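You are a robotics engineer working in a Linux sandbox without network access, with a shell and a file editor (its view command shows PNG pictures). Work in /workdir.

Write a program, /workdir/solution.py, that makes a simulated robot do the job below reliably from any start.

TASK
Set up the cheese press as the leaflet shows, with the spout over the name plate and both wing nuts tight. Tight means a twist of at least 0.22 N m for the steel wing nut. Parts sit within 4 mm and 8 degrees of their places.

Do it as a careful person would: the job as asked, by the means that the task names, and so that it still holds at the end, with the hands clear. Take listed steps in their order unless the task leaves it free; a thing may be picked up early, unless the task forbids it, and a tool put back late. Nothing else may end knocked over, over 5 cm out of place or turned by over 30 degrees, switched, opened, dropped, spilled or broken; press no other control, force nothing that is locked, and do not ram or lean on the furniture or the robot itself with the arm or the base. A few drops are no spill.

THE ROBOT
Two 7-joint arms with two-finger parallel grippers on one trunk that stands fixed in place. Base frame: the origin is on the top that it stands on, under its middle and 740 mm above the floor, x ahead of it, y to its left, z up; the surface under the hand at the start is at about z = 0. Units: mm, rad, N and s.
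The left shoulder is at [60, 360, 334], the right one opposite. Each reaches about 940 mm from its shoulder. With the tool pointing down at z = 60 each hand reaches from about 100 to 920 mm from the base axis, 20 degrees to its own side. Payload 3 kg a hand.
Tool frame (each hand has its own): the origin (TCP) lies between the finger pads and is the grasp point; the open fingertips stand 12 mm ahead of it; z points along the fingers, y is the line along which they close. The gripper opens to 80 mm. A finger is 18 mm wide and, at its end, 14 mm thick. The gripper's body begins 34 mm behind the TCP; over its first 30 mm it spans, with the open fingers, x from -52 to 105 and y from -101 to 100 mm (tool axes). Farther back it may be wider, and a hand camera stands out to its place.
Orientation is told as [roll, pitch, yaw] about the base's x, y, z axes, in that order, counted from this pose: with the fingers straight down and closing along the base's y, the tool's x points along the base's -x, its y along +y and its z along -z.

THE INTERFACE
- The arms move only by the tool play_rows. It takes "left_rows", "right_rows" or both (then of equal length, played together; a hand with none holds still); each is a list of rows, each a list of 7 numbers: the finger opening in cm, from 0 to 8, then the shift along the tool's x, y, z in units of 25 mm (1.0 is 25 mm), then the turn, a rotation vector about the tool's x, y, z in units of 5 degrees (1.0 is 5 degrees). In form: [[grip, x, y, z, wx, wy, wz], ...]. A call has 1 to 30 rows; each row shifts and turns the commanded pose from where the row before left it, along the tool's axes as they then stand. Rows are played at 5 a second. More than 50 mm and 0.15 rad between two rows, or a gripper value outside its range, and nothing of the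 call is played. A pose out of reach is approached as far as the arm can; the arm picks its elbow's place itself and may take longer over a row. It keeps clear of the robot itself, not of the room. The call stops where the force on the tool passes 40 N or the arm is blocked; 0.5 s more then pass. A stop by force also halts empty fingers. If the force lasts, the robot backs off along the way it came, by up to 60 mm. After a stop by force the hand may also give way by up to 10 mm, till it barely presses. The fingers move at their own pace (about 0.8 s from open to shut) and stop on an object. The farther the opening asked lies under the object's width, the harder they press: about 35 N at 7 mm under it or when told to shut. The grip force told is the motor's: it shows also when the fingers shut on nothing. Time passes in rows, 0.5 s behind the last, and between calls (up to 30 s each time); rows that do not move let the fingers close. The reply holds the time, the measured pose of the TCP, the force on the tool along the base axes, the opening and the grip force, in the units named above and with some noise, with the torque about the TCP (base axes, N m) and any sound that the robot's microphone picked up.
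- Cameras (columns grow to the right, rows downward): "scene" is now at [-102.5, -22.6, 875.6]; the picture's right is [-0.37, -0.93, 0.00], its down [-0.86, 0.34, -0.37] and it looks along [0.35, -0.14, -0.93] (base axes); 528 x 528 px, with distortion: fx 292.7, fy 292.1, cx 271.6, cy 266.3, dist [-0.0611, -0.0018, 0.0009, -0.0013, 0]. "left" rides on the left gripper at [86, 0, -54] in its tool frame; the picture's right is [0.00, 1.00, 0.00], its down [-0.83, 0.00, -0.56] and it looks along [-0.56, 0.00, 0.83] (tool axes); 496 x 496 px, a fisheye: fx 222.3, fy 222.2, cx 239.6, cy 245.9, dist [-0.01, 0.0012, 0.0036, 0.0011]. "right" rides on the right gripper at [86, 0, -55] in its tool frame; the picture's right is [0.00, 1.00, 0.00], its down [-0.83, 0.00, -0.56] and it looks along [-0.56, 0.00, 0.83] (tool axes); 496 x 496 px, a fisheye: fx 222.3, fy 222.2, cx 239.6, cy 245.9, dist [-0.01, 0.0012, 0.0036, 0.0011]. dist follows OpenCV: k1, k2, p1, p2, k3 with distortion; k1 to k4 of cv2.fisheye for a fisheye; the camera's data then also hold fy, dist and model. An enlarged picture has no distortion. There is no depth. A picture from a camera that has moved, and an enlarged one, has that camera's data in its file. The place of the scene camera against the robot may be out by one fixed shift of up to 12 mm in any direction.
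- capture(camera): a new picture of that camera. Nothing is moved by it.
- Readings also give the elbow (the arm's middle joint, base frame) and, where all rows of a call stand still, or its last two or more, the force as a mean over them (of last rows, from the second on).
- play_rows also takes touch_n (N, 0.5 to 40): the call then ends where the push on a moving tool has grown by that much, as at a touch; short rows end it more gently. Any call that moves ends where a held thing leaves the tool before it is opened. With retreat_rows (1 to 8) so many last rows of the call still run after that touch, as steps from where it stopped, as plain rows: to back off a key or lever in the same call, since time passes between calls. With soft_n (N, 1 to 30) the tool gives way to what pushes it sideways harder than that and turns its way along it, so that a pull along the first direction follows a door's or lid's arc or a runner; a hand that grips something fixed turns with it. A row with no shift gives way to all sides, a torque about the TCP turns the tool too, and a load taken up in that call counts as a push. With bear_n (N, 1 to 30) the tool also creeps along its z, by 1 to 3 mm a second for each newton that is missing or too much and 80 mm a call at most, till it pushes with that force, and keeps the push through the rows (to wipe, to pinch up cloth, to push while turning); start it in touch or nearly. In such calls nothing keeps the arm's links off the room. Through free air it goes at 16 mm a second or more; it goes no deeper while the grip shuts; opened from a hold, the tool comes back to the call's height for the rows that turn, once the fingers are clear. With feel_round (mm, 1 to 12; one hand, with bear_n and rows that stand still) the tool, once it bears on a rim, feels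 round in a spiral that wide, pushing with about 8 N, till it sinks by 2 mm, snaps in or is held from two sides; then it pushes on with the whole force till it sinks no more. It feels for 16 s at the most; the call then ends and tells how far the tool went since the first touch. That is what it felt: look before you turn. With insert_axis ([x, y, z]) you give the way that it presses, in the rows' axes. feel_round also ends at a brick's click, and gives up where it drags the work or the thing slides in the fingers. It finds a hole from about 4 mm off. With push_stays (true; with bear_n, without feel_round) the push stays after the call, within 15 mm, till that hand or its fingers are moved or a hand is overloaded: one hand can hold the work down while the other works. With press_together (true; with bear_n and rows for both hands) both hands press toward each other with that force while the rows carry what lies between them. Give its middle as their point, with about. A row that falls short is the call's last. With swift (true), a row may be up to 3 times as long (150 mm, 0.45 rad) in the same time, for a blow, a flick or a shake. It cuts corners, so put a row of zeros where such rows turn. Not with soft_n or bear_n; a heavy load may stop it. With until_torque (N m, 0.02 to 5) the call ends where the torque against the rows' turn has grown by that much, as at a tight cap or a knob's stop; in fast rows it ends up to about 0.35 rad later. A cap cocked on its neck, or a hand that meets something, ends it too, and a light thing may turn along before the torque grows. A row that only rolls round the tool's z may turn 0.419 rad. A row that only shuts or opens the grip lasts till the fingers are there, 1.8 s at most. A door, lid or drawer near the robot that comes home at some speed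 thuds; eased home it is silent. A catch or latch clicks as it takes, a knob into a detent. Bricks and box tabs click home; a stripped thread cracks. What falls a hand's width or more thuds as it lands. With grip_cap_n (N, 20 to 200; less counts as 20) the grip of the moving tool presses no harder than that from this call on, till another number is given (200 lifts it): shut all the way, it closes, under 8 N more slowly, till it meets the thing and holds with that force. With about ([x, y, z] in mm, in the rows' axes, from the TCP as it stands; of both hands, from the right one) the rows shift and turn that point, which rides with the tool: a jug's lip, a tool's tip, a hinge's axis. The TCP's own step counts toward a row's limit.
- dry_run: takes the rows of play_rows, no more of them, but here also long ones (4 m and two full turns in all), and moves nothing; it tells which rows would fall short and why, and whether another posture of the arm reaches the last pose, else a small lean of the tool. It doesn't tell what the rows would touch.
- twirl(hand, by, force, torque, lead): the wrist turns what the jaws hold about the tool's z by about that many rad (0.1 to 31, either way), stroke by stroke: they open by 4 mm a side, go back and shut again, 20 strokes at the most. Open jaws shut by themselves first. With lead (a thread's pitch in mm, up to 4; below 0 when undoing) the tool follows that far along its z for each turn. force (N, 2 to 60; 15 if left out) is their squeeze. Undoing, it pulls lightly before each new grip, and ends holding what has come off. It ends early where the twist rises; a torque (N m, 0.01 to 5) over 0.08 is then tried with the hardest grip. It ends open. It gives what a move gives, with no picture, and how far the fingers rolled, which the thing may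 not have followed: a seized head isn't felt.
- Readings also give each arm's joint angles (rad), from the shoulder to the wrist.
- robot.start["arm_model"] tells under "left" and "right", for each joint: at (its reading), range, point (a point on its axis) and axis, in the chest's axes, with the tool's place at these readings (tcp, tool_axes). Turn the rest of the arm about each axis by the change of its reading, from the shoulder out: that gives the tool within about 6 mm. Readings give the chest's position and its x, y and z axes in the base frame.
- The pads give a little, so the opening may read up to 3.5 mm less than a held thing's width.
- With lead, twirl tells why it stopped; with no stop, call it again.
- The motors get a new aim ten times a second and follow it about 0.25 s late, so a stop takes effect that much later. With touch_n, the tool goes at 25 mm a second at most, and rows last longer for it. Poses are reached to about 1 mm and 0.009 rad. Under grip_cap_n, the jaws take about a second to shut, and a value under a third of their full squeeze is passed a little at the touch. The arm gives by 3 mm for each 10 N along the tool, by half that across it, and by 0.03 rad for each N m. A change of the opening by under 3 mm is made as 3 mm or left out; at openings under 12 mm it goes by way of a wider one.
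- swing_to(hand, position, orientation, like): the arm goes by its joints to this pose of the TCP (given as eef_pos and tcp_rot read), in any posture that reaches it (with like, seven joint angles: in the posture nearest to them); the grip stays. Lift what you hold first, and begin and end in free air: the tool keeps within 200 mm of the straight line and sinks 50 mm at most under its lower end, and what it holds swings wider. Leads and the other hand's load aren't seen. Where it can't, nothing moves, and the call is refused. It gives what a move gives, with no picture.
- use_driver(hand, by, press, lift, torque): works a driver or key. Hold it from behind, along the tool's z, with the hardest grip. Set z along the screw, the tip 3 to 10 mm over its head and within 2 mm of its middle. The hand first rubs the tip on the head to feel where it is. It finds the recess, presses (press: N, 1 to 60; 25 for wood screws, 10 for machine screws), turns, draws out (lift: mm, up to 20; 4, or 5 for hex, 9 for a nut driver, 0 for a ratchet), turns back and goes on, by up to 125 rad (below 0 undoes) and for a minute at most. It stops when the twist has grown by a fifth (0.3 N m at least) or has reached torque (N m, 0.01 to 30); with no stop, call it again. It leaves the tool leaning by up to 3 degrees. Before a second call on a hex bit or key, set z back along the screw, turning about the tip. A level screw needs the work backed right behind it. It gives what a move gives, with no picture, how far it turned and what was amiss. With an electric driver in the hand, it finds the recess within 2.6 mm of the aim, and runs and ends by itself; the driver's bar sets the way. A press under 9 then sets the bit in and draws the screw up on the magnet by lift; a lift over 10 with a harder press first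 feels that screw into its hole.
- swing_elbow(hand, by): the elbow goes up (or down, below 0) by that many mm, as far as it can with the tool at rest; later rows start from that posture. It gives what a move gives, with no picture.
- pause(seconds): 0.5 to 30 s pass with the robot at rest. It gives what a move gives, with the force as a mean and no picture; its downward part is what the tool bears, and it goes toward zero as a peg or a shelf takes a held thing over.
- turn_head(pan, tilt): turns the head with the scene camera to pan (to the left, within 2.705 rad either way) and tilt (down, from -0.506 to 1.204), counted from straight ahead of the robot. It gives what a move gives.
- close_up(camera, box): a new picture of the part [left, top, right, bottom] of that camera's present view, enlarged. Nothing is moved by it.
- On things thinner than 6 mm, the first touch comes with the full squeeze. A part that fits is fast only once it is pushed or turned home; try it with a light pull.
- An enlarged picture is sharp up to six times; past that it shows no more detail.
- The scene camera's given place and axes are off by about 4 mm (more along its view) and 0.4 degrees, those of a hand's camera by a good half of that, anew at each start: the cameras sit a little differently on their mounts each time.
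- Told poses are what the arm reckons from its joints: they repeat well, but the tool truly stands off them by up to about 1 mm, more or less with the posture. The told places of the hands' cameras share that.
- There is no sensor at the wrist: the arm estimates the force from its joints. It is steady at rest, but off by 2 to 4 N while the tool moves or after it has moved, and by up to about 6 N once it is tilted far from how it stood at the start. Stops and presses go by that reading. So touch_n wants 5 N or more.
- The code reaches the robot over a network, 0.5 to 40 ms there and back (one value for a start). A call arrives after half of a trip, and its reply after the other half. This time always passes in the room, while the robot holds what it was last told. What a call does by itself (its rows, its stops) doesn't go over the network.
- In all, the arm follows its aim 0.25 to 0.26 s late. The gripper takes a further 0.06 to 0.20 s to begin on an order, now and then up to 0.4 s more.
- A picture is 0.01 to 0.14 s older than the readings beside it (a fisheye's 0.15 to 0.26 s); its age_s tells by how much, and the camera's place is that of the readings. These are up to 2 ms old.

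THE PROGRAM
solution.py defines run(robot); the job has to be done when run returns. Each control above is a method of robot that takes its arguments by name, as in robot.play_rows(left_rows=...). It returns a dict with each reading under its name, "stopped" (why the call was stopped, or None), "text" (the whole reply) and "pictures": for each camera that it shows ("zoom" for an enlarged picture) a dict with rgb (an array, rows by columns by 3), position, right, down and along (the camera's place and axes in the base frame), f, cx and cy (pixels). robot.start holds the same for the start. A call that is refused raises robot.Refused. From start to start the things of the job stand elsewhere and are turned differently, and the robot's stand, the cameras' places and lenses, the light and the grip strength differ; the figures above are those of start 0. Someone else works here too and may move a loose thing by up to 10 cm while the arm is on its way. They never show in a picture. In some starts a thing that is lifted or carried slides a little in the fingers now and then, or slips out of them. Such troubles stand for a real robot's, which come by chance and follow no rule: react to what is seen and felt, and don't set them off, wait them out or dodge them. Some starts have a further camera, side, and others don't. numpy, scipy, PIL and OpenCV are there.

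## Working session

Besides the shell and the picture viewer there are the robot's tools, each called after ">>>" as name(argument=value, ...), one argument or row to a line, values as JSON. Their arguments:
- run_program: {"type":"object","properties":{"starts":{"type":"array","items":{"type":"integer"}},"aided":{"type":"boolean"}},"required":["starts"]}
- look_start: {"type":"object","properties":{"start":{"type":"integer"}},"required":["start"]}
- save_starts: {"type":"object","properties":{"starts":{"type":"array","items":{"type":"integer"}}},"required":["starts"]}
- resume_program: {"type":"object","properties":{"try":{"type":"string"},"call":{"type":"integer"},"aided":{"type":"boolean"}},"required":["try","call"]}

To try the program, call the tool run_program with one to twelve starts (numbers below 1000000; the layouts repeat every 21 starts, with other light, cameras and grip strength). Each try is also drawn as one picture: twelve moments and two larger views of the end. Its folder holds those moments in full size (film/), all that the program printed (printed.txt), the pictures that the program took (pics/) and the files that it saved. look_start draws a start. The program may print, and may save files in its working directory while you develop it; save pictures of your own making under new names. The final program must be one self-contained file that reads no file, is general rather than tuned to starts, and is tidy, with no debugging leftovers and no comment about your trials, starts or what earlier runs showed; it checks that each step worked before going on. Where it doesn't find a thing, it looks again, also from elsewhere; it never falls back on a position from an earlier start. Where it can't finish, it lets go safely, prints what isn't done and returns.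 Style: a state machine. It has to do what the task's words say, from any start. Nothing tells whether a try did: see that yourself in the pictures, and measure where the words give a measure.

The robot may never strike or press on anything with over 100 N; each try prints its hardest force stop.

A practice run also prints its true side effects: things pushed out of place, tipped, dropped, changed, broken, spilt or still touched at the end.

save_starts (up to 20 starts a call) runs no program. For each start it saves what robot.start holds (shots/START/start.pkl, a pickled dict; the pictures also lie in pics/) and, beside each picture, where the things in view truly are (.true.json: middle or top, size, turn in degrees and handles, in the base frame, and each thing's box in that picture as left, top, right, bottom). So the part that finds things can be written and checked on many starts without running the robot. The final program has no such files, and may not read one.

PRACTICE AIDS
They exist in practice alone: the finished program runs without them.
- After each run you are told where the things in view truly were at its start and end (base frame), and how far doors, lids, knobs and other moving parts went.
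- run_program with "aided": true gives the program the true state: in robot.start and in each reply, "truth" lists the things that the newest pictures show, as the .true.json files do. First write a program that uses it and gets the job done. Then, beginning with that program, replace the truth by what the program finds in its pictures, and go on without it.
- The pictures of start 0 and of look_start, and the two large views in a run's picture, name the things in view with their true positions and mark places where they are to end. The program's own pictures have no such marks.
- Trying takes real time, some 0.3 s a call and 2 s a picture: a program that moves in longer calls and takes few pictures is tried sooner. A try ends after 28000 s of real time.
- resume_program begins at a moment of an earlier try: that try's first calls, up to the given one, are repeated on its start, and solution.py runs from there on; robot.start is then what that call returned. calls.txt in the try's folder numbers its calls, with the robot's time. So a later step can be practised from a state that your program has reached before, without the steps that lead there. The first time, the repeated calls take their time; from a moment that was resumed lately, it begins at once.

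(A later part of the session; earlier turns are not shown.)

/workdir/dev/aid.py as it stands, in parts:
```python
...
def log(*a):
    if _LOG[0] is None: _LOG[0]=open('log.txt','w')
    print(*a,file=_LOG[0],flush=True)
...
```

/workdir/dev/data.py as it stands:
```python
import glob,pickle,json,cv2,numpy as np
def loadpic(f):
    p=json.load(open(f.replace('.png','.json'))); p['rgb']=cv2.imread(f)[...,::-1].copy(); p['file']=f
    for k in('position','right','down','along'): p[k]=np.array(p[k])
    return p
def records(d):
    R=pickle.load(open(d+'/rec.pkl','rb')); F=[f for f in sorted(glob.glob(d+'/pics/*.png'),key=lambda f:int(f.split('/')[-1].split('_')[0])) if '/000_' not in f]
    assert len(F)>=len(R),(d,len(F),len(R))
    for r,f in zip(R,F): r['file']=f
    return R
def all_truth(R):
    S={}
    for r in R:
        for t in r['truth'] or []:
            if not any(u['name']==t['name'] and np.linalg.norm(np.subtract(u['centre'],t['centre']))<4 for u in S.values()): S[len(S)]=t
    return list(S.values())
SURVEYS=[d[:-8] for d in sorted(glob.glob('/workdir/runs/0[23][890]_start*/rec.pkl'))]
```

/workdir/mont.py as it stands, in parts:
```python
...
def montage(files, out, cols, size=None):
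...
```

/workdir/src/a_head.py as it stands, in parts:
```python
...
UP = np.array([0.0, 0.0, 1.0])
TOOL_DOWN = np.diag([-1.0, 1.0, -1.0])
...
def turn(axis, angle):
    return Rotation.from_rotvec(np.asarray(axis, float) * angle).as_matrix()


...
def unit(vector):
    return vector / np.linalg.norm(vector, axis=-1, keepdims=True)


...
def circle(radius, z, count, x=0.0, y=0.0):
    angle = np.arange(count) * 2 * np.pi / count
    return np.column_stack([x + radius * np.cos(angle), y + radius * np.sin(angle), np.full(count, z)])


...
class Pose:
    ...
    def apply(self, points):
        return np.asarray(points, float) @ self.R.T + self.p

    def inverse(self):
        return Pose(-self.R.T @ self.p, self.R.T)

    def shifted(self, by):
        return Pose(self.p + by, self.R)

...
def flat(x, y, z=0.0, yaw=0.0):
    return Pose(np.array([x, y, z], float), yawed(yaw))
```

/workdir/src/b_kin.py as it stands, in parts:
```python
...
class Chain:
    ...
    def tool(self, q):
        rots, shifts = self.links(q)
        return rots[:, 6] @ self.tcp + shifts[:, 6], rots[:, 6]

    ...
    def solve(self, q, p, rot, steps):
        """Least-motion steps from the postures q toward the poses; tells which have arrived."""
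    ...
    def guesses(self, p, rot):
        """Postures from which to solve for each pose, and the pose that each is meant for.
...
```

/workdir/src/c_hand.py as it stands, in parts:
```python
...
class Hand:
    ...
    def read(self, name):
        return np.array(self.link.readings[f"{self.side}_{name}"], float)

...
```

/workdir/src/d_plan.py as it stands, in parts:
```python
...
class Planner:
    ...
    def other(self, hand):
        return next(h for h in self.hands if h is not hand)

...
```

View /workdir/pics/m1.png

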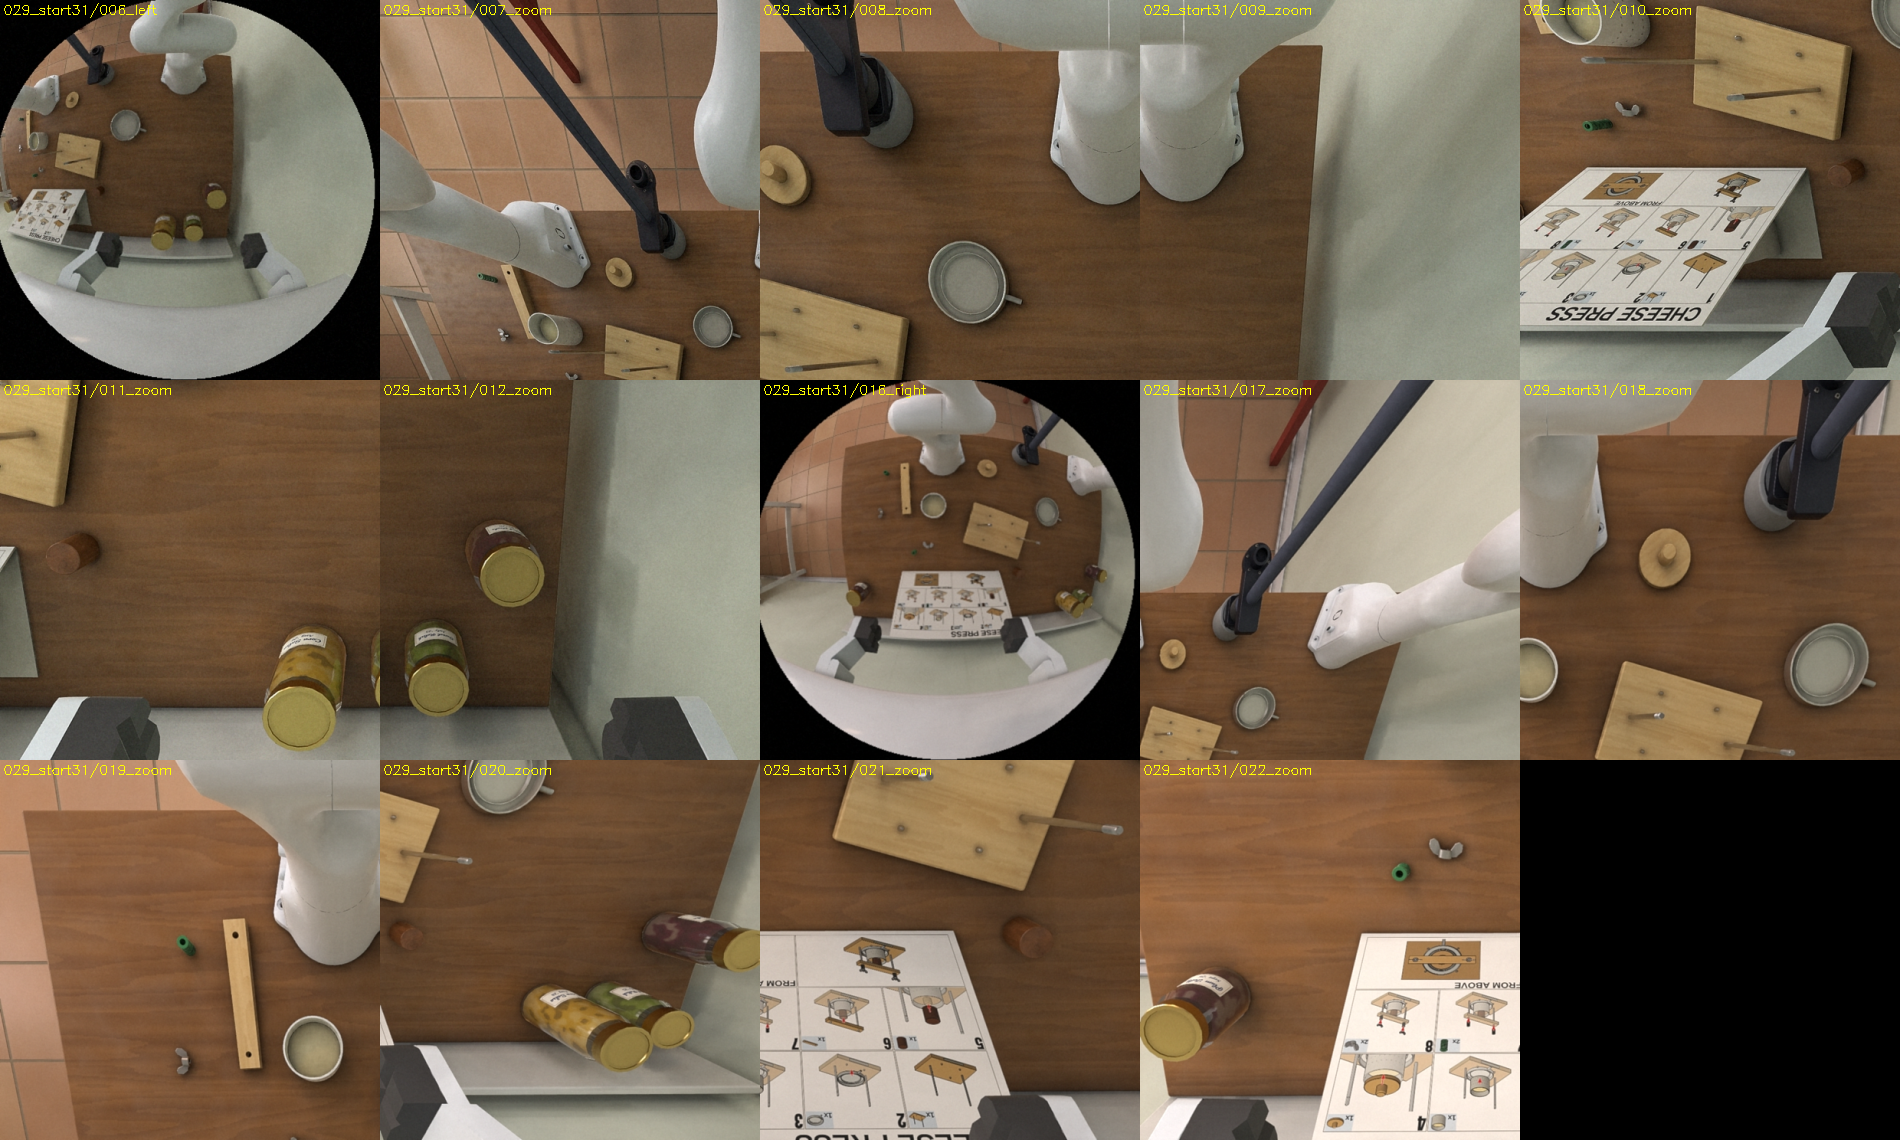

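```bash
cd /workdir && python - <<'E'
import sys; sys.path[:0]=['/workdir','/workdir/dev']
from data import *; from mont import montage
for d in SURVEYS[-12:]:
    R=records(d); print(d[-11:],len(R),R[-1]['tag'])
R=records('runs/030_start26')
print([(r['tag'],r['cam'][0],int(r['zoom'])) for r in R if r['tag'] not in('tile','park')])
best=max(SURVEYS[-12:],key=lambda d:len(records(d)))
R=records(best)
montage([r['file'] for r in R if r['tag'].split()[0] in('table','low','held','over','placed')][:42],'pics/m1.png',7,280)
E
```

```text
030_start26 44 placed pusher block
030_start29 65 placed press spring
030_start30 21 lost drip tray
030_start35 65 placed press spring
030_start38 41 held pusher block
030_start39 21 lost drip tray
030_start43 18 low drip tray
030_start45 21 lost drip tray
030_start48 16 fingers30
030_start52 30 placed curd hoop
030_start54 16 fingers30
030_start57 65 placed press spring
[('fingers30', 'l', 1), ('fingers30', 'r', 1), ('table drip tray', 'l', 0), ('low drip tray', 'l', 0), ('held drip tray', 'l', 0), ('held drip tray', 'l', 1), ('over drip tray', 'l', 0), ('over drip tray', 'l', 1), ('placed drip tray', 'l', 0), ('table curd hoop', 'l', 0), ('low curd hoop', 'l', 0), ('held curd hoop', 'l', 0), ('held curd hoop', 'l', 1), ('over curd hoop', 'l', 0), ('over curd hoop', 'l', 1), ('placed curd hoop', 'l', 0), ('table follower disc', 'l', 0), ('low follower disc', 'l', 0), ('held follower disc', 'l', 0), ('held follower disc', 'l', 1), ('over follower disc', 'l', 0), ('over follower disc', 'l', 1), ('placed follower disc', 'l', 0), ('table pusher block', 'l', 0), ('low pusher block', 'l', 0), ('held pusher block', 'l', 0), ('held pusher block', 'l', 1), ('over pusher block', 'l', 0), ('over pusher block', 'l', 1), ('placed pusher block', 'l', 0)]
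```

View /workdir/pics/m1.png

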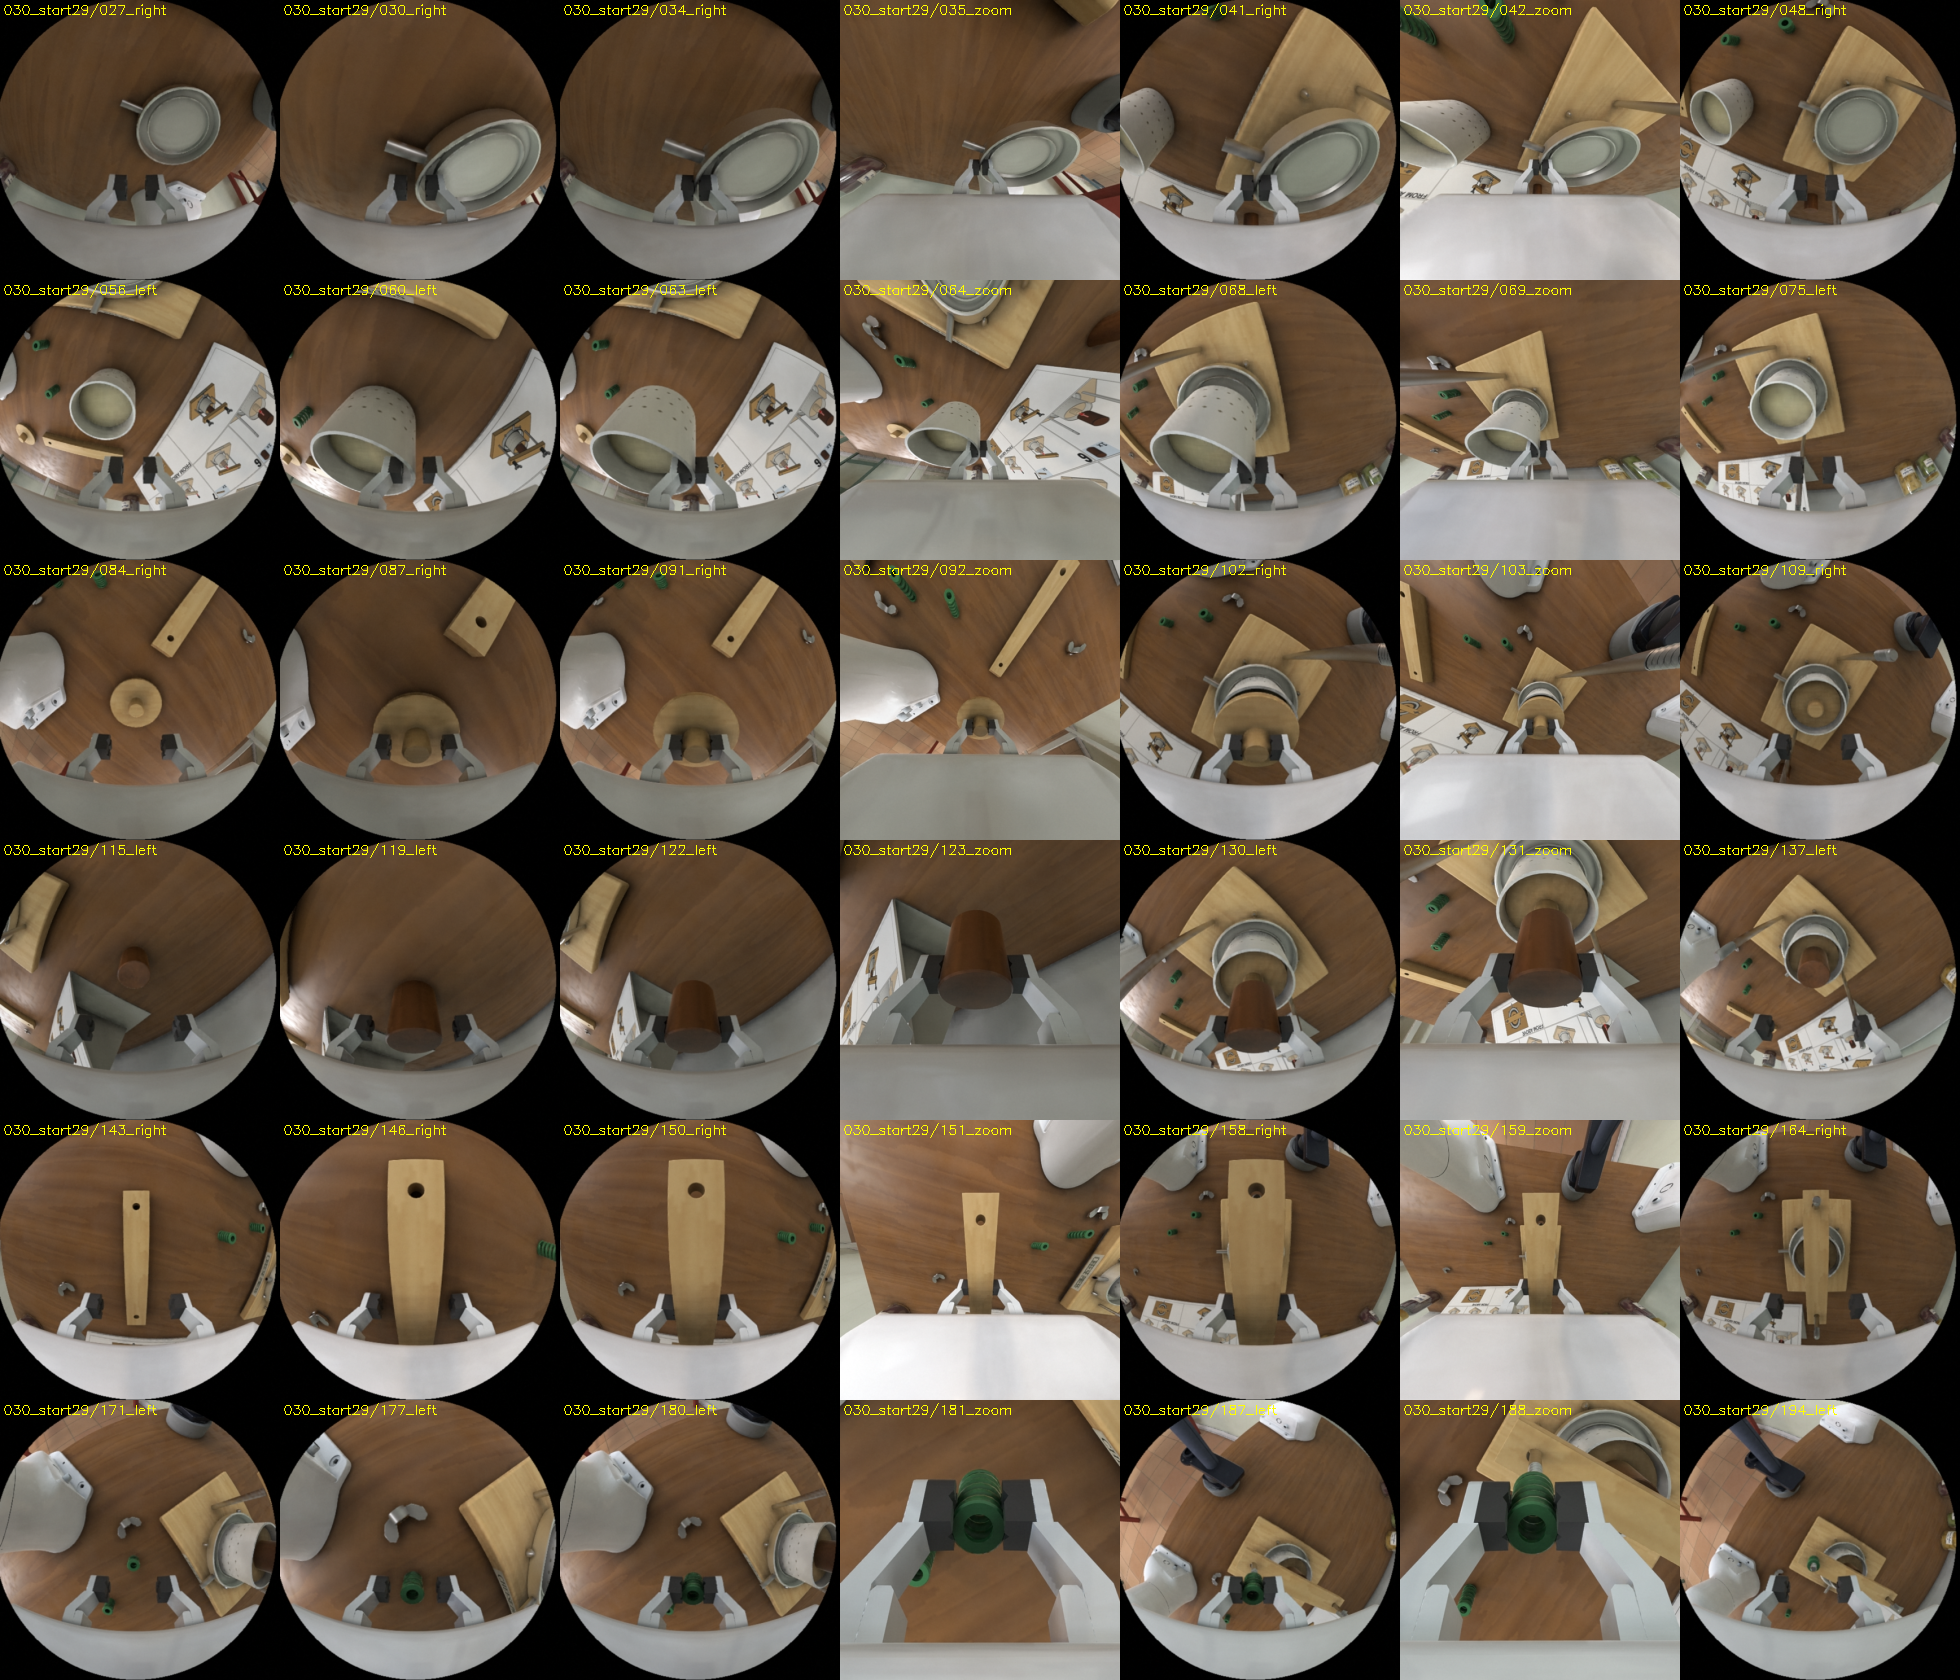

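```bash
cd /workdir && python - <<'E'
import sys; sys.path[:0]=['/workdir','/workdir/dev']
from data import *; from mont import montage
F=[]
for d in SURVEYS[4:7]:
    R=records(d); F+=[r['file'] for r in R if r['tag'].startswith('fingers')][1:4:2]
F.append([r['file'] for r in R if r['tag']=='fingers80'][0]);F.append([r['file'] for r in R if r['tag']=='fingers80'][1])
montage(F,'pics/m1.png',4)
p=loadpic(F[0]); print({k:v for k,v in p.items() if k!='rgb'})
E
```

```text
{'position': array([348.1, 360.8, 701.7]), 'right': array([ 9.0e-04,  1.0e+00, -2.3e-03]), 'down': array([ 9.687e-01, -3.000e-04,  2.483e-01]), 'along': array([ 0.2483, -0.0024, -0.9687]), 'f': 650.2, 'cx': 252.2, 'cy': -64.9, 'age_s': 0.255, 'file': '/workdir/runs/029_start27/pics/015_zoom.png'}
```

View /workdir/pics/m1.png

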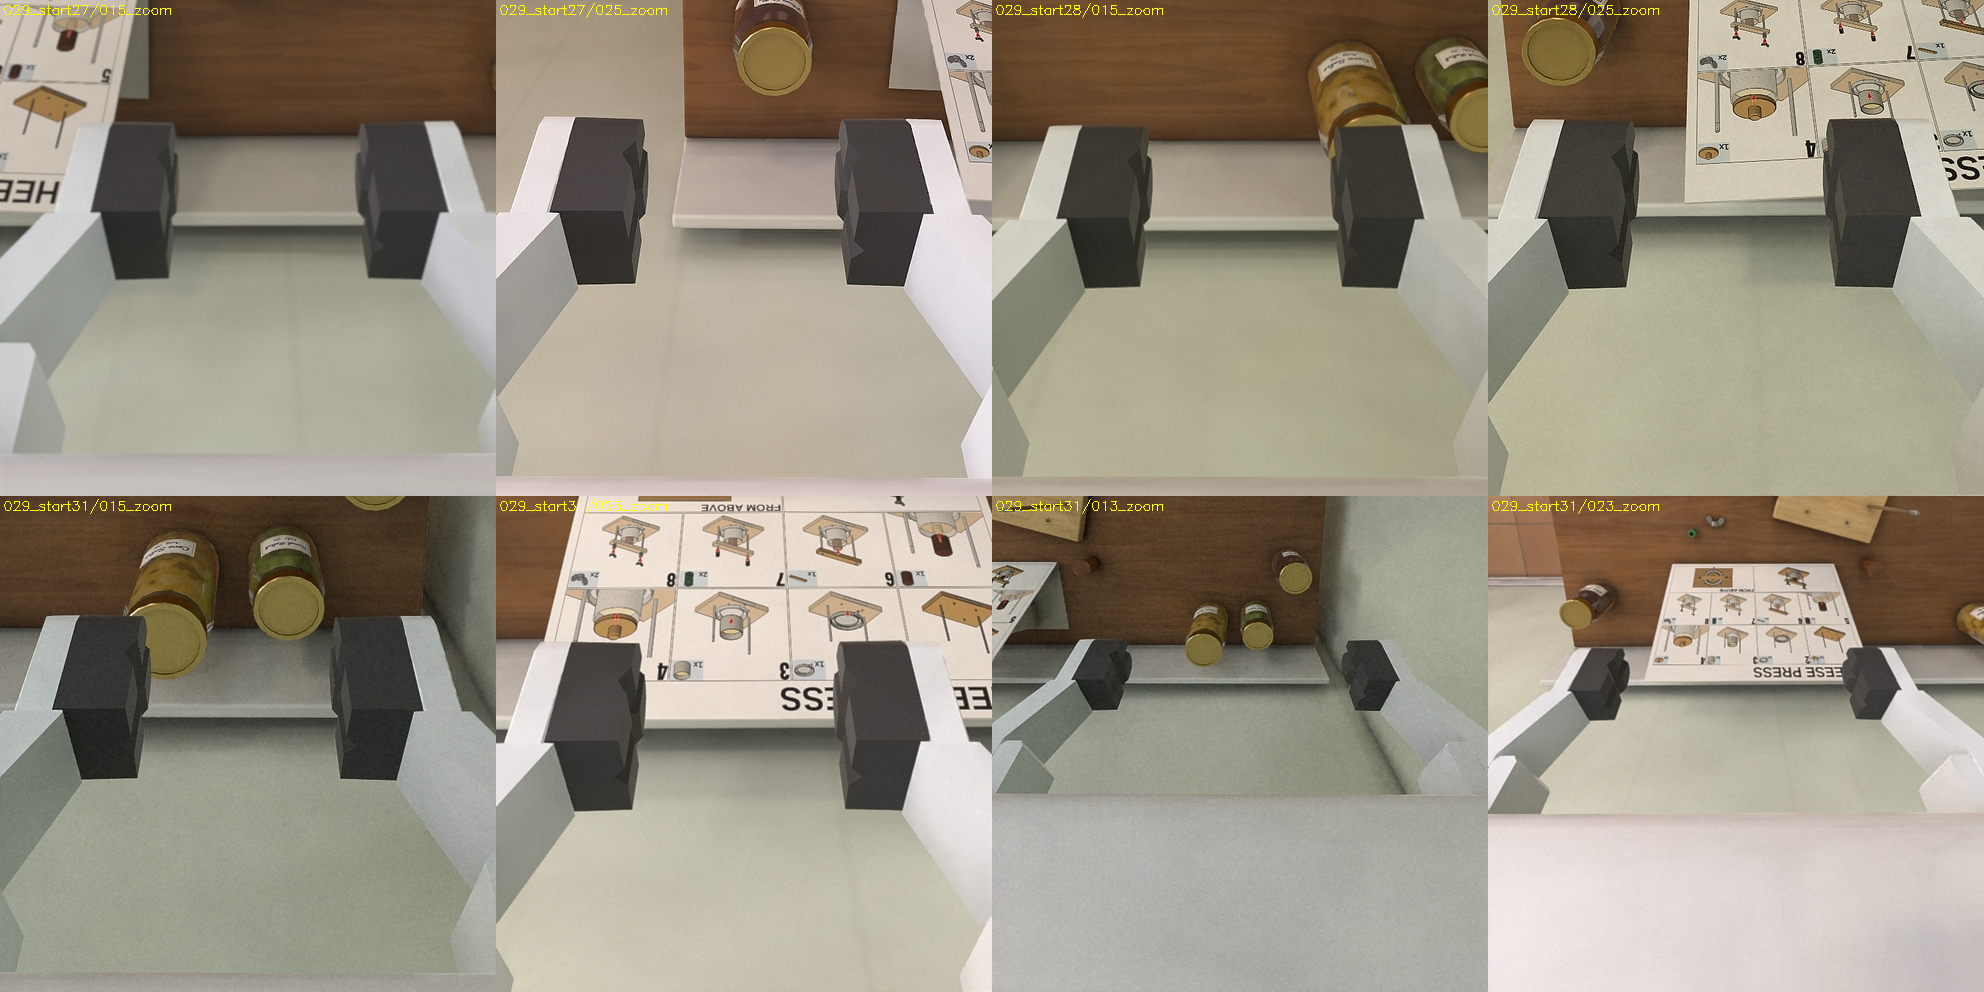

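```bash
cd /workdir && cat > src/e_shape.py <<'E'
# ---------------------------------------------------------------------------------------------
# Shapes: the edges that a camera sees of a thing, and what the thing hides
# ---------------------------------------------------------------------------------------------
ORIGIN = flat(0, 0)
NONE = np.zeros(3)


def edge_rows(points, tangents, face_a, face_b, radius=0.0, weight=1.0):
    """Edge samples: place, direction, the normals of both faces, rounding and weight."""
    columns = [np.broadcast_to(v, (len(points), 3)) for v in (points, tangents, face_a, face_b)]
    return np.column_stack([*columns, np.full(len(points), radius), np.full(len(points), weight)])


def line(a, b, face_a, face_b, step, radius=0.0, weight=1.0):
    a, b = np.array(a, float), np.array(b, float)
    count = max(2, round(np.linalg.norm(b - a) / step))
    points = a + (b - a) * ((np.arange(count) + 0.5) / count)[:, None]
    return edge_rows(points, unit(b - a), face_a, face_b, radius, weight)


def ring(radius, z, step, outward=1, upward=1, rounding=0.0, weight=1.0):
    spokes = circle(1, 0, max(12, round(2 * np.pi * radius / step)))
    return edge_rows(spokes * radius + UP * z, np.cross(UP, spokes), UP * upward, spokes * outward, rounding, weight)


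def walls(outline, z0, z1):
    """The planes (normal, offset) that bound a convex upright solid."""
    corners = np.column_stack([outline[:, :2], np.zeros(len(outline))])
    normals = unit(np.cross(np.roll(corners, -1, 0) - corners, UP))
    return np.vstack([np.column_stack([normals, (normals * corners).sum(1)]), (0, 0, 1, z1), (0, 0, -1, -z0)])


@dataclass
class Shape:
    edges: np.ndarray
    solids: list
    hulls: list

    def __add__(self, other):
        return Shape(np.vstack([self.edges, other.edges]), self.solids + other.solids, self.hulls + other.hulls)

    def at(self, pose):
        edges = self.edges.copy()
        edges[:, :12] = (edges[:, :12].reshape(-1, 3) @ pose.R.T).reshape(-1, 12)
        edges[:, :3] += pose.p

        def moved(planes):
            normals = planes[:, :3] @ pose.R.T
            return np.column_stack([normals, planes[:, 3] + normals @ pose.p])

        return Shape(edges, [[moved(planes) for planes in solid] for solid in self.solids],
                     [pose.apply(hull) for hull in self.hulls])

    @property
    def corners(self):
        return np.vstack(self.hulls)

    def hides(self, eye, points):
        """Which of the points lie behind the shape. A solid is its outer planes, then those of its hollow."""
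        hidden = np.zeros(len(points), bool)
        for solid in self.solids:
            spans = []
            for planes, slack in zip(solid, (-0.4, 0.4)):
                rate = (points - eye) @ planes[:, :3].T + 1e-9
                cross = (planes[:, 3] + slack - planes[:, :3] @ eye) / rate
                spans.append((np.where(rate < 0, cross, 0).max(1), np.where(rate > 0, cross, 1).min(1, initial=1)))
            (enter, leave), hollow = spans[0], spans[1:]
            hit = enter < leave
            for hollow_enter, hollow_leave in hollow:
                hit &= (hollow_enter > enter) | (hollow_leave < leave)
            hidden |= hit
        return hidden

    def outline(self, eye, cover):
        """The edge samples seen from the eye, their directions along and across, weights, and which are rims."""
        points, tangents, face_a, face_b = np.split(self.edges[:, :12], 4, 1)
        radius, weight = self.edges[:, 12:13], self.edges[:, 13]
        toward = eye - points
        toward -= tangents * (toward * tangents).sum(1, keepdims=True)
        distance = np.linalg.norm(toward, axis=1, keepdims=True)
        toward /= distance
        facing = np.stack([(face_a * toward).sum(1), (face_b * toward).sum(1)])
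        rim = facing.min(0) <= 0
        across = np.cross(tangents, toward)
        across[(across * (face_a + face_b)).sum(1) < 0] *= -1
        slant = np.minimum(radius / distance, 1)
        points = points + radius * np.where(rim[:, None], toward * slant + across * np.sqrt(1 - slant ** 2),
                                            (face_a + face_b) / np.sqrt(2))
        seen = (facing.max(0) >= 0) & (distance[:, 0] > radius[:, 0] + 1)
        seen[seen] = ~(self + cover).hides(eye, points[seen])
        weight = weight * np.where(rim, 1.0, 0.5)
        return points[seen], tangents[seen], across[seen], weight[seen], rim[seen]


NOTHING = Shape(np.zeros((0, 14)), [], [])


def marks(*edges):
    return Shape(np.vstack(edges), [], [])


def slab(outline, z0, z1, step, rounding=0.0):
    """An upright solid over a convex, anticlockwise outline, grown by the rounding."""
    outline = np.array(outline, float)
    planes, edges = walls(outline, z0, z1), []
    sides = planes[:-2, :3]
    for a, b, side, before in zip(outline, np.roll(outline, -1, 0), sides, np.roll(sides, 1, 0)):
        edges += [line((*a, z), (*b, z), UP * way, side, step, rounding) for z, way in ((z0, -1), (z1, 1))]
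        if z1 - z0 > step:
            edges.append(line((*a, z0), (*a, z1), side, before, step, rounding))
    planes[:, 3] += 0.6 * rounding
    hull = np.array([(*corner, z) for corner in outline for z in (z0, z1)])
    return Shape(np.vstack(edges), [[planes]], [hull])


def box(x, y, z, step, rounding=0.0):
    """A box over the ranges x, y and z."""
    (x0, x1), (y0, y1), (z0, z1) = np.array([x, y, z], float) + (rounding, -rounding)
    return slab([(x0, y0), (x1, y0), (x1, y1), (x0, y1)], z0, z1, step, rounding)


def drum(radius, z0, z1, step, rounding=0.0, bore=0.0, floor=0.0):
    """An upright cylinder, hollow down to the floor if it has a bore."""
    edges = [ring(radius - rounding, z0 + rounding, step, 1, -1, rounding),
             ring(radius - rounding, z1 - rounding, step, 1, 1, rounding),
             line(UP * z0, UP * z1, NONE, NONE, step, radius), line(UP * z1, UP * z0, NONE, NONE, step, radius)]
    solid = [walls(circle(radius - 0.4 * rounding, 0, 24), z0 + 0.4 * rounding, z1 - 0.4 * rounding)]
    if bore:
        edges.append(ring(bore, z1, step, -1))
        solid.append(walls(circle(bore * 1.01, 0, 24), floor, z1 + 5))
    return Shape(np.vstack(edges), [solid], [np.vstack([circle(radius, z, 16) for z in (z0, z1)])])


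def gripper_shape(gap):
    """The gripper's body and fingers in the tool frame, a little oversize."""
    pad = gap / 2
    finger = (box((-10.5, 10.5), (pad - 0.5, pad + 15), (-8, 13.5), 99)
              + slab([(pad + 7, -6), (pad + 12, -36), (pad + 30, -36), (pad + 30, -20), (pad + 17, -6)], -12, 12, 99)
              .at(Pose(NONE, np.array([[0, 0, 1], [1, 0, 0], [0, 1, 0]], float))))
    return box((-23, 23), (-103, 103), (-110, -32), 99) + finger + finger.at(flat(0, 0, 0, np.pi))
E
cat > src/f_see.py <<'E'
# ---------------------------------------------------------------------------------------------
# Pictures, and fitting shapes to them
# ---------------------------------------------------------------------------------------------
def tones(rgb):
    """Brightness, redness and yellowness as logarithms, so that exposure and cast only shift them."""
    red, green, blue = cv2.split(np.log(rgb.astype(np.float32) + 6))
    return cv2.merge([(red + 2 * green + blue) / 4, red - green, (red + green) / 2 - blue])


class View:
    """A picture's tones with its camera, and what is known to stand in the way."""

    def __init__(self, tone, camera, focal, centre, bend=None, cover=NOTHING):
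        self.tone, self.camera, self.cover = tone, camera, cover
        self.focal, self.centre, self.bend = np.array(focal, float), np.array(centre, float), bend
        self.cache = {}

    @classmethod
    def of(cls, picture, shift=NONE, cover=NOTHING):
        axes = np.column_stack([picture[name] for name in ("right", "down", "along")])
        camera = Pose(picture["position"] + shift, Rotation.from_matrix(axes).as_matrix())
        return cls(tones(picture["rgb"]), camera, (picture["f"], picture.get("fy", picture["f"])),
                   (picture["cx"], picture["cy"]), picture.get("dist"), cover)

    def project(self, points):
        """Pixels of the points, and which of them lie in the picture."""
        local = (points - self.camera.p) @ self.camera.R
        if self.bend is None:
            plane, inside = local[..., :2] / np.maximum(local[..., 2:], 1), local[..., 2] > 1
        else:
            off = np.linalg.norm(local[..., :2], axis=-1, keepdims=True) + 1e-9
            angle = np.arctan2(off, local[..., 2:])
            plane = local[..., :2] / off * angle * np.polyval([*self.bend[::-1], 1], angle ** 2)
            inside = angle[..., 0] < FISHEYE_ANGLE
        pixels = plane * self.focal + self.centre
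        return pixels, inside & (pixels > 1).all(-1) & (pixels < np.array(self.tone.shape[1::-1]) - 2).all(-1)

    def place(self, pixels, z):
        """Where the rays of a picture without distortion meet the height z."""
        plane = (np.asarray(pixels, float) - self.centre) / self.focal
        rays = np.concatenate([plane, np.ones_like(plane[..., :1])], -1) @ self.camera.R.T
        return self.camera.p + rays * (z - self.camera.p[2]) / rays[..., 2:]

    def grain(self, points, directions):
        """Millimetres per pixel at the points, along the directions."""
        return 0.1 / (np.linalg.norm(self.project(points + 0.1 * directions)[0] - self.project(points)[0], axis=-1) + 1e-9)

    def blurred(self, blur):
        if ("tone", blur) not in self.cache:
            self.cache["tone", blur] = cv2.GaussianBlur(self.tone * EDGE_TONES, (0, 0), blur)
        return self.cache["tone", blur]

    def grain_field(self, blur):
        """The direction of the edges as vectors of the doubled angle, near 1 long on a clear edge."""
        if ("field", blur) not in self.cache:
            dx, dy = (cv2.Sobel(self.blurred(blur), -1, *order, scale=blur / 8) for order in ((1, 0), (0, 1)))
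            xx, yy, xy = (dx * dx).sum(2), (dy * dy).sum(2), (dx * dy).sum(2)
            field = cv2.merge([xx - yy, 2 * xy]) / (xx + yy + FAINT_EDGE ** 2)[..., None]
            self.cache["field", blur] = cv2.GaussianBlur(field, (0, 0), blur * 0.7)
        return self.cache["field", blur]

    def outline(self, shape, cover=NOTHING):
        outline = shape.outline(self.camera.p, self.cover + cover)
        inside = self.project(outline[0])[1]
        return [column[inside] for column in outline]


FISHEYE_ANGLE = 1.05
EDGE_TONES = np.array([1.0, 2.0, 1.2], np.float32)
FAINT_EDGE = 0.03
BLURS = np.array([0.8, 1.3, 2.0, 3.0, 4.5, 7.0])


def sample(image, pixels):
    """The image at rows of pixels."""
    return cv2.remap(image, pixels.astype(np.float32), None, cv2.INTER_LINEAR, borderMode=cv2.BORDER_REPLICATE)


def blur_for(pixels):
    return float(BLURS[np.abs(np.log(BLURS / pixels)).argmin()])


def edge_offsets(view, points, tangents, across, reach):
    """For each edge sample, how far across it the picture's edge lies (mm), and how clear that is."""
    grain = view.grain(points, across)
    reach = np.maximum(reach, 2.5 * grain)
    blur = blur_for(np.median(reach / grain) / 7)
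    steps = np.linspace(-1, 1, 25)
    ends = [view.project(points + way * reach[:, None] * across)[0] for way in (-1, 0, 1)]
    along = unit(view.project(points + 0.1 * tangents)[0] - ends[1] + 1e-9) * blur * 1.5
    pixels = ends[1][:, None] + (ends[2] - ends[0])[:, None] / 2 * steps[:, None]
    profile = sum(sample(view.blurred(blur), pixels + way * along[:, None]) for way in (-1, 0, 1)) / 3
    slope = np.linalg.norm(np.gradient(profile, axis=1), axis=2) * (12 * blur * grain / reach)[:, None]
    left, middle, right = slope[:, :-2], slope[:, 1:-1], slope[:, 2:]
    clear = middle ** 2 / (middle ** 2 + FAINT_EDGE ** 2) * ((middle > left) & (middle >= right))
    rows, best = np.arange(len(points)), (clear * middle ** 0.3 * np.exp(-1.5 * steps[1:-1] ** 2)).argmax(1)
    left, middle, right = left[rows, best], middle[rows, best], right[rows, best]
    between = np.clip((right - left) / (2 * (2 * middle - left - right) + 1e-9), -0.5, 0.5)
    return (steps[best + 1] + between / 12) * reach, clear[rows, best], grain


@dataclass
class Fit:
    pose: Pose
    match: float
    count: float


ON_TABLE = np.array([20.0, 20, 0, 0, 0, 0.3])
ROUND_ON_TABLE = np.array([20.0, 20, 0, 0, 0, 0])


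def refine(shape, pose, views, freedom, reach, axes=np.eye(3), cover=NOTHING):
    """Moves the shape onto the pictures' edges. The freedom gives the spread of its shifts and turns in the axes."""
    middle = shape.edges[:, :3].mean(0)
    total, match, count = np.zeros(6), 0.0, 0.0
    for span in (*np.geomspace(reach, min(reach, 0.9), 5), 0.9):
        centre, placed, rows = pose.apply(middle), shape.at(pose), []
        for view in views:
            points, tangents, across, weight, _ = view.outline(placed, cover)
            if len(points) > 3:
                offset, clear, grain = edge_offsets(view, points, tangents, across, span)
                levers = np.hstack([across @ axes, np.cross(points - centre, across) @ axes]) * freedom
                rows.append(np.column_stack([levers, offset, weight, clear, np.maximum(grain * 0.8, span / 4 + 0.1)]))
        if not rows:
            return Fit(pose, 0.0, 0.0)
        rows = np.vstack(rows)
        levers, (offset, weight, clear, noise) = rows[:, :6], rows[:, 6:].T
        step = np.zeros(6)
        for width in (4.0, 2.5, 1.5, 1.5):
            trust = weight * clear / (1 + ((offset - levers @ step) / (width * noise)) ** 2) ** 2 / (3 * noise) ** 2
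            step = np.linalg.solve(levers.T * trust @ levers + np.eye(6), levers.T * trust @ offset - total)
        total += step
        rot = turn(axes @ (step * freedom)[3:], 1.0)
        pose = Pose(centre + axes @ (step * freedom)[:3] + rot @ (pose.p - centre), rot @ pose.R)
        count = weight.sum()
        match = (weight * clear * np.exp(-((offset - levers @ step) / (2 * noise)) ** 2)).sum() / count
    return Fit(pose, match, count)


def scan(shape, guesses, view, reach, cover=NOTHING, keep=3):
    """Slides each guess over the level ground within the reach; gives the poses that meet the most edges."""
    found = []
    grain = float(view.grain(guesses[0].p, view.camera.R[:, 0]))
    pitch = max(reach / 9, 1.5 * grain)
    field = view.grain_field(blur_for(0.6 * pitch / grain))
    line_of = np.arange(-np.ceil(reach / pitch), np.ceil(reach / pitch) + 1) * pitch
    shifts = np.array([(x, y, 0) for x in line_of for y in line_of if np.hypot(x, y) <= reach + pitch])
    for guess in guesses:
        points, tangents, _, weight, _ = view.outline(shape.at(guess), cover)
        if len(points) < 8:
            continue
        pixels = view.project(points)[0]
        along, east, north = ((view.project(points + way * 0.1)[0] - pixels) * 10 for way in (tangents, *np.eye(3)[:2]))
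        angle = 2 * np.arctan2(along[:, 0], -along[:, 1])
        moved = pixels + shifts[:, :1, None] * east + shifts[:, 1:2, None] * north
        score = np.einsum("gnk,kn->g", sample(field, moved), weight * [np.cos(angle), np.sin(angle)]) / (weight.sum() + 5)
        for _ in range(2):
            best = score.argmax()
            found.append((score[best], guess.shifted(shifts[best])))
            score[np.linalg.norm(shifts - shifts[best], axis=1) < 3 * pitch] = -1
    return [pose for _, pose in sorted(found, key=lambda entry: -entry[0])[:keep]], pitch
E
cat > dev/vis.py <<'E'
import sys,time; sys.path[:0]=['/workdir','/workdir/dev']
import glob as _g
for _f in sorted(_g.glob('/workdir/src/[a-h]_*.py')): exec(compile(open(_f).read(),_f,'exec'))
from data import *; from mont import montage
np.set_printoptions(precision=2,suppress=True,linewidth=200)
def tool_of(r):
    s=r['cam']; d=r['readings']
    return Pose(np.array(d[s+'_eef_pos'],float),Rotation.from_euler('xyz',d[s+'_tcp_rot']).as_matrix()@TOOL_DOWN),float(d[s+'_finger_gap'])
def view_of(r,shift=np.zeros(3),cover=True):
    T,g=tool_of(r); p=loadpic(r['file']); v=View.of(p,T.R@shift,gripper_shape(g).at(T) if cover else NOTHING); v.rgb=p['rgb']; v.tool=T; v.gap=g; return v
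def draw(v,shapes,scale=1,cover=None,crop=None):
    im=cv2.resize(v.rgb[...,::-1],None,fx=scale,fy=scale,interpolation=cv2.INTER_CUBIC); allp=[]
    for s,c in zip(shapes,[(0,255,0),(0,0,255),(255,255,0),(255,0,255)]*9):
        o=v.outline(s,cover or NOTHING); px=(v.project(o[0])[0]+.5)*scale-.5; allp.append(px)
        for q in px: cv2.circle(im,(int(q[0]*16),int(q[1]*16)),12,c,-1,cv2.LINE_AA,4)
    if crop:
        a=np.vstack(allp); c=(a.min(0)+a.max(0))/2 if len(a) else np.array(im.shape[1::-1])/2; h=int((a.max(0)-a.min(0)).max()*.62+8) if len(a) else 200
        im=cv2.resize(cv2.getRectSubPix(im,(2*h,2*h),tuple(map(float,c))),(crop,crop),interpolation=cv2.INTER_AREA)
    return im
E
python - <<'E'
import sys; sys.path.insert(0,'/workdir/dev')
from vis import *
# average finger picture in a canonical view at nominal camera
ims=[];gaps=[]
for d in SURVEYS[:16]:
    try: R=records(d)
    except Exception as e: print(e); continue
    for r in R:
        if r['tag'].startswith('fingers'):
            v=view_of(r,cover=False); gaps.append(v.gap)
            if len(gaps)<9: print(r['tag'],v.gap,v.tool.inverse().apply(v.camera.p),(v.tool.R.T@v.camera.R)[:,2],v.focal)
print(np.array(gaps))
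r=[r for r in records(SURVEYS[5]) if r['tag']=='fingers30'][1]; v=view_of(r,cover=False)
P=box((-9,9),(15,24),(-6,12),1.5); P=P+P.at(flat(0,0,0,np.pi))
montage([draw(v,[P.at(v.tool)],2),draw(v,[gripper_shape(30).at(v.tool)],2)],'pics/m1.png',2)
E
```

```text
fingers80 80.0 [ 85.68   0.12 -54.62] [-0.56 -0.    0.83] [281. 281.]
fingers30 30.4 [ 85.68   0.22 -54.62] [-0.56 -0.    0.83] [650.2 650.2]
fingers80 80.0 [ 85.22  -0.22 -54.33] [-0.56 -0.    0.83] [279.4 279.4]
fingers30 29.8 [ 85.22  -0.12 -54.33] [-0.56 -0.    0.83] [647.2 647.2]
fingers80 79.9 [ 85.73  -0.42 -54.17] [-0.56 -0.    0.83] [277.8 277.8]
fingers30 29.4 [ 85.67  -0.42 -54.3 ] [-0.56 -0.    0.83] [650.2 650.2]
fingers80 79.9 [ 84.84   0.3  -54.07] [-0.56 -0.    0.83] [276.2 276.2]
fingers30 30.0 [ 84.9    0.4  -53.94] [-0.56 -0.    0.83] [645.3 645.3]
[80.  30.4 80.  29.8 79.9 29.4 79.9 30.  80.  30.2 80.  29.7 79.9 29.7 79.9 29.7 80.  30.2 80.  30.2 80.  29.6 80.  29.6 80.  29.4 80.  30.2 80.  30.2 80.  29.8 79.9 30.4 79.9 30.4 80.  30.2 80.
 29.7 80.  30.2 80.  29.9 79.9 30.5 79.9 30.2 80.  29.9 80.  30.5 30.3 29.7 30.2 29.7 30.5 29.7]
```

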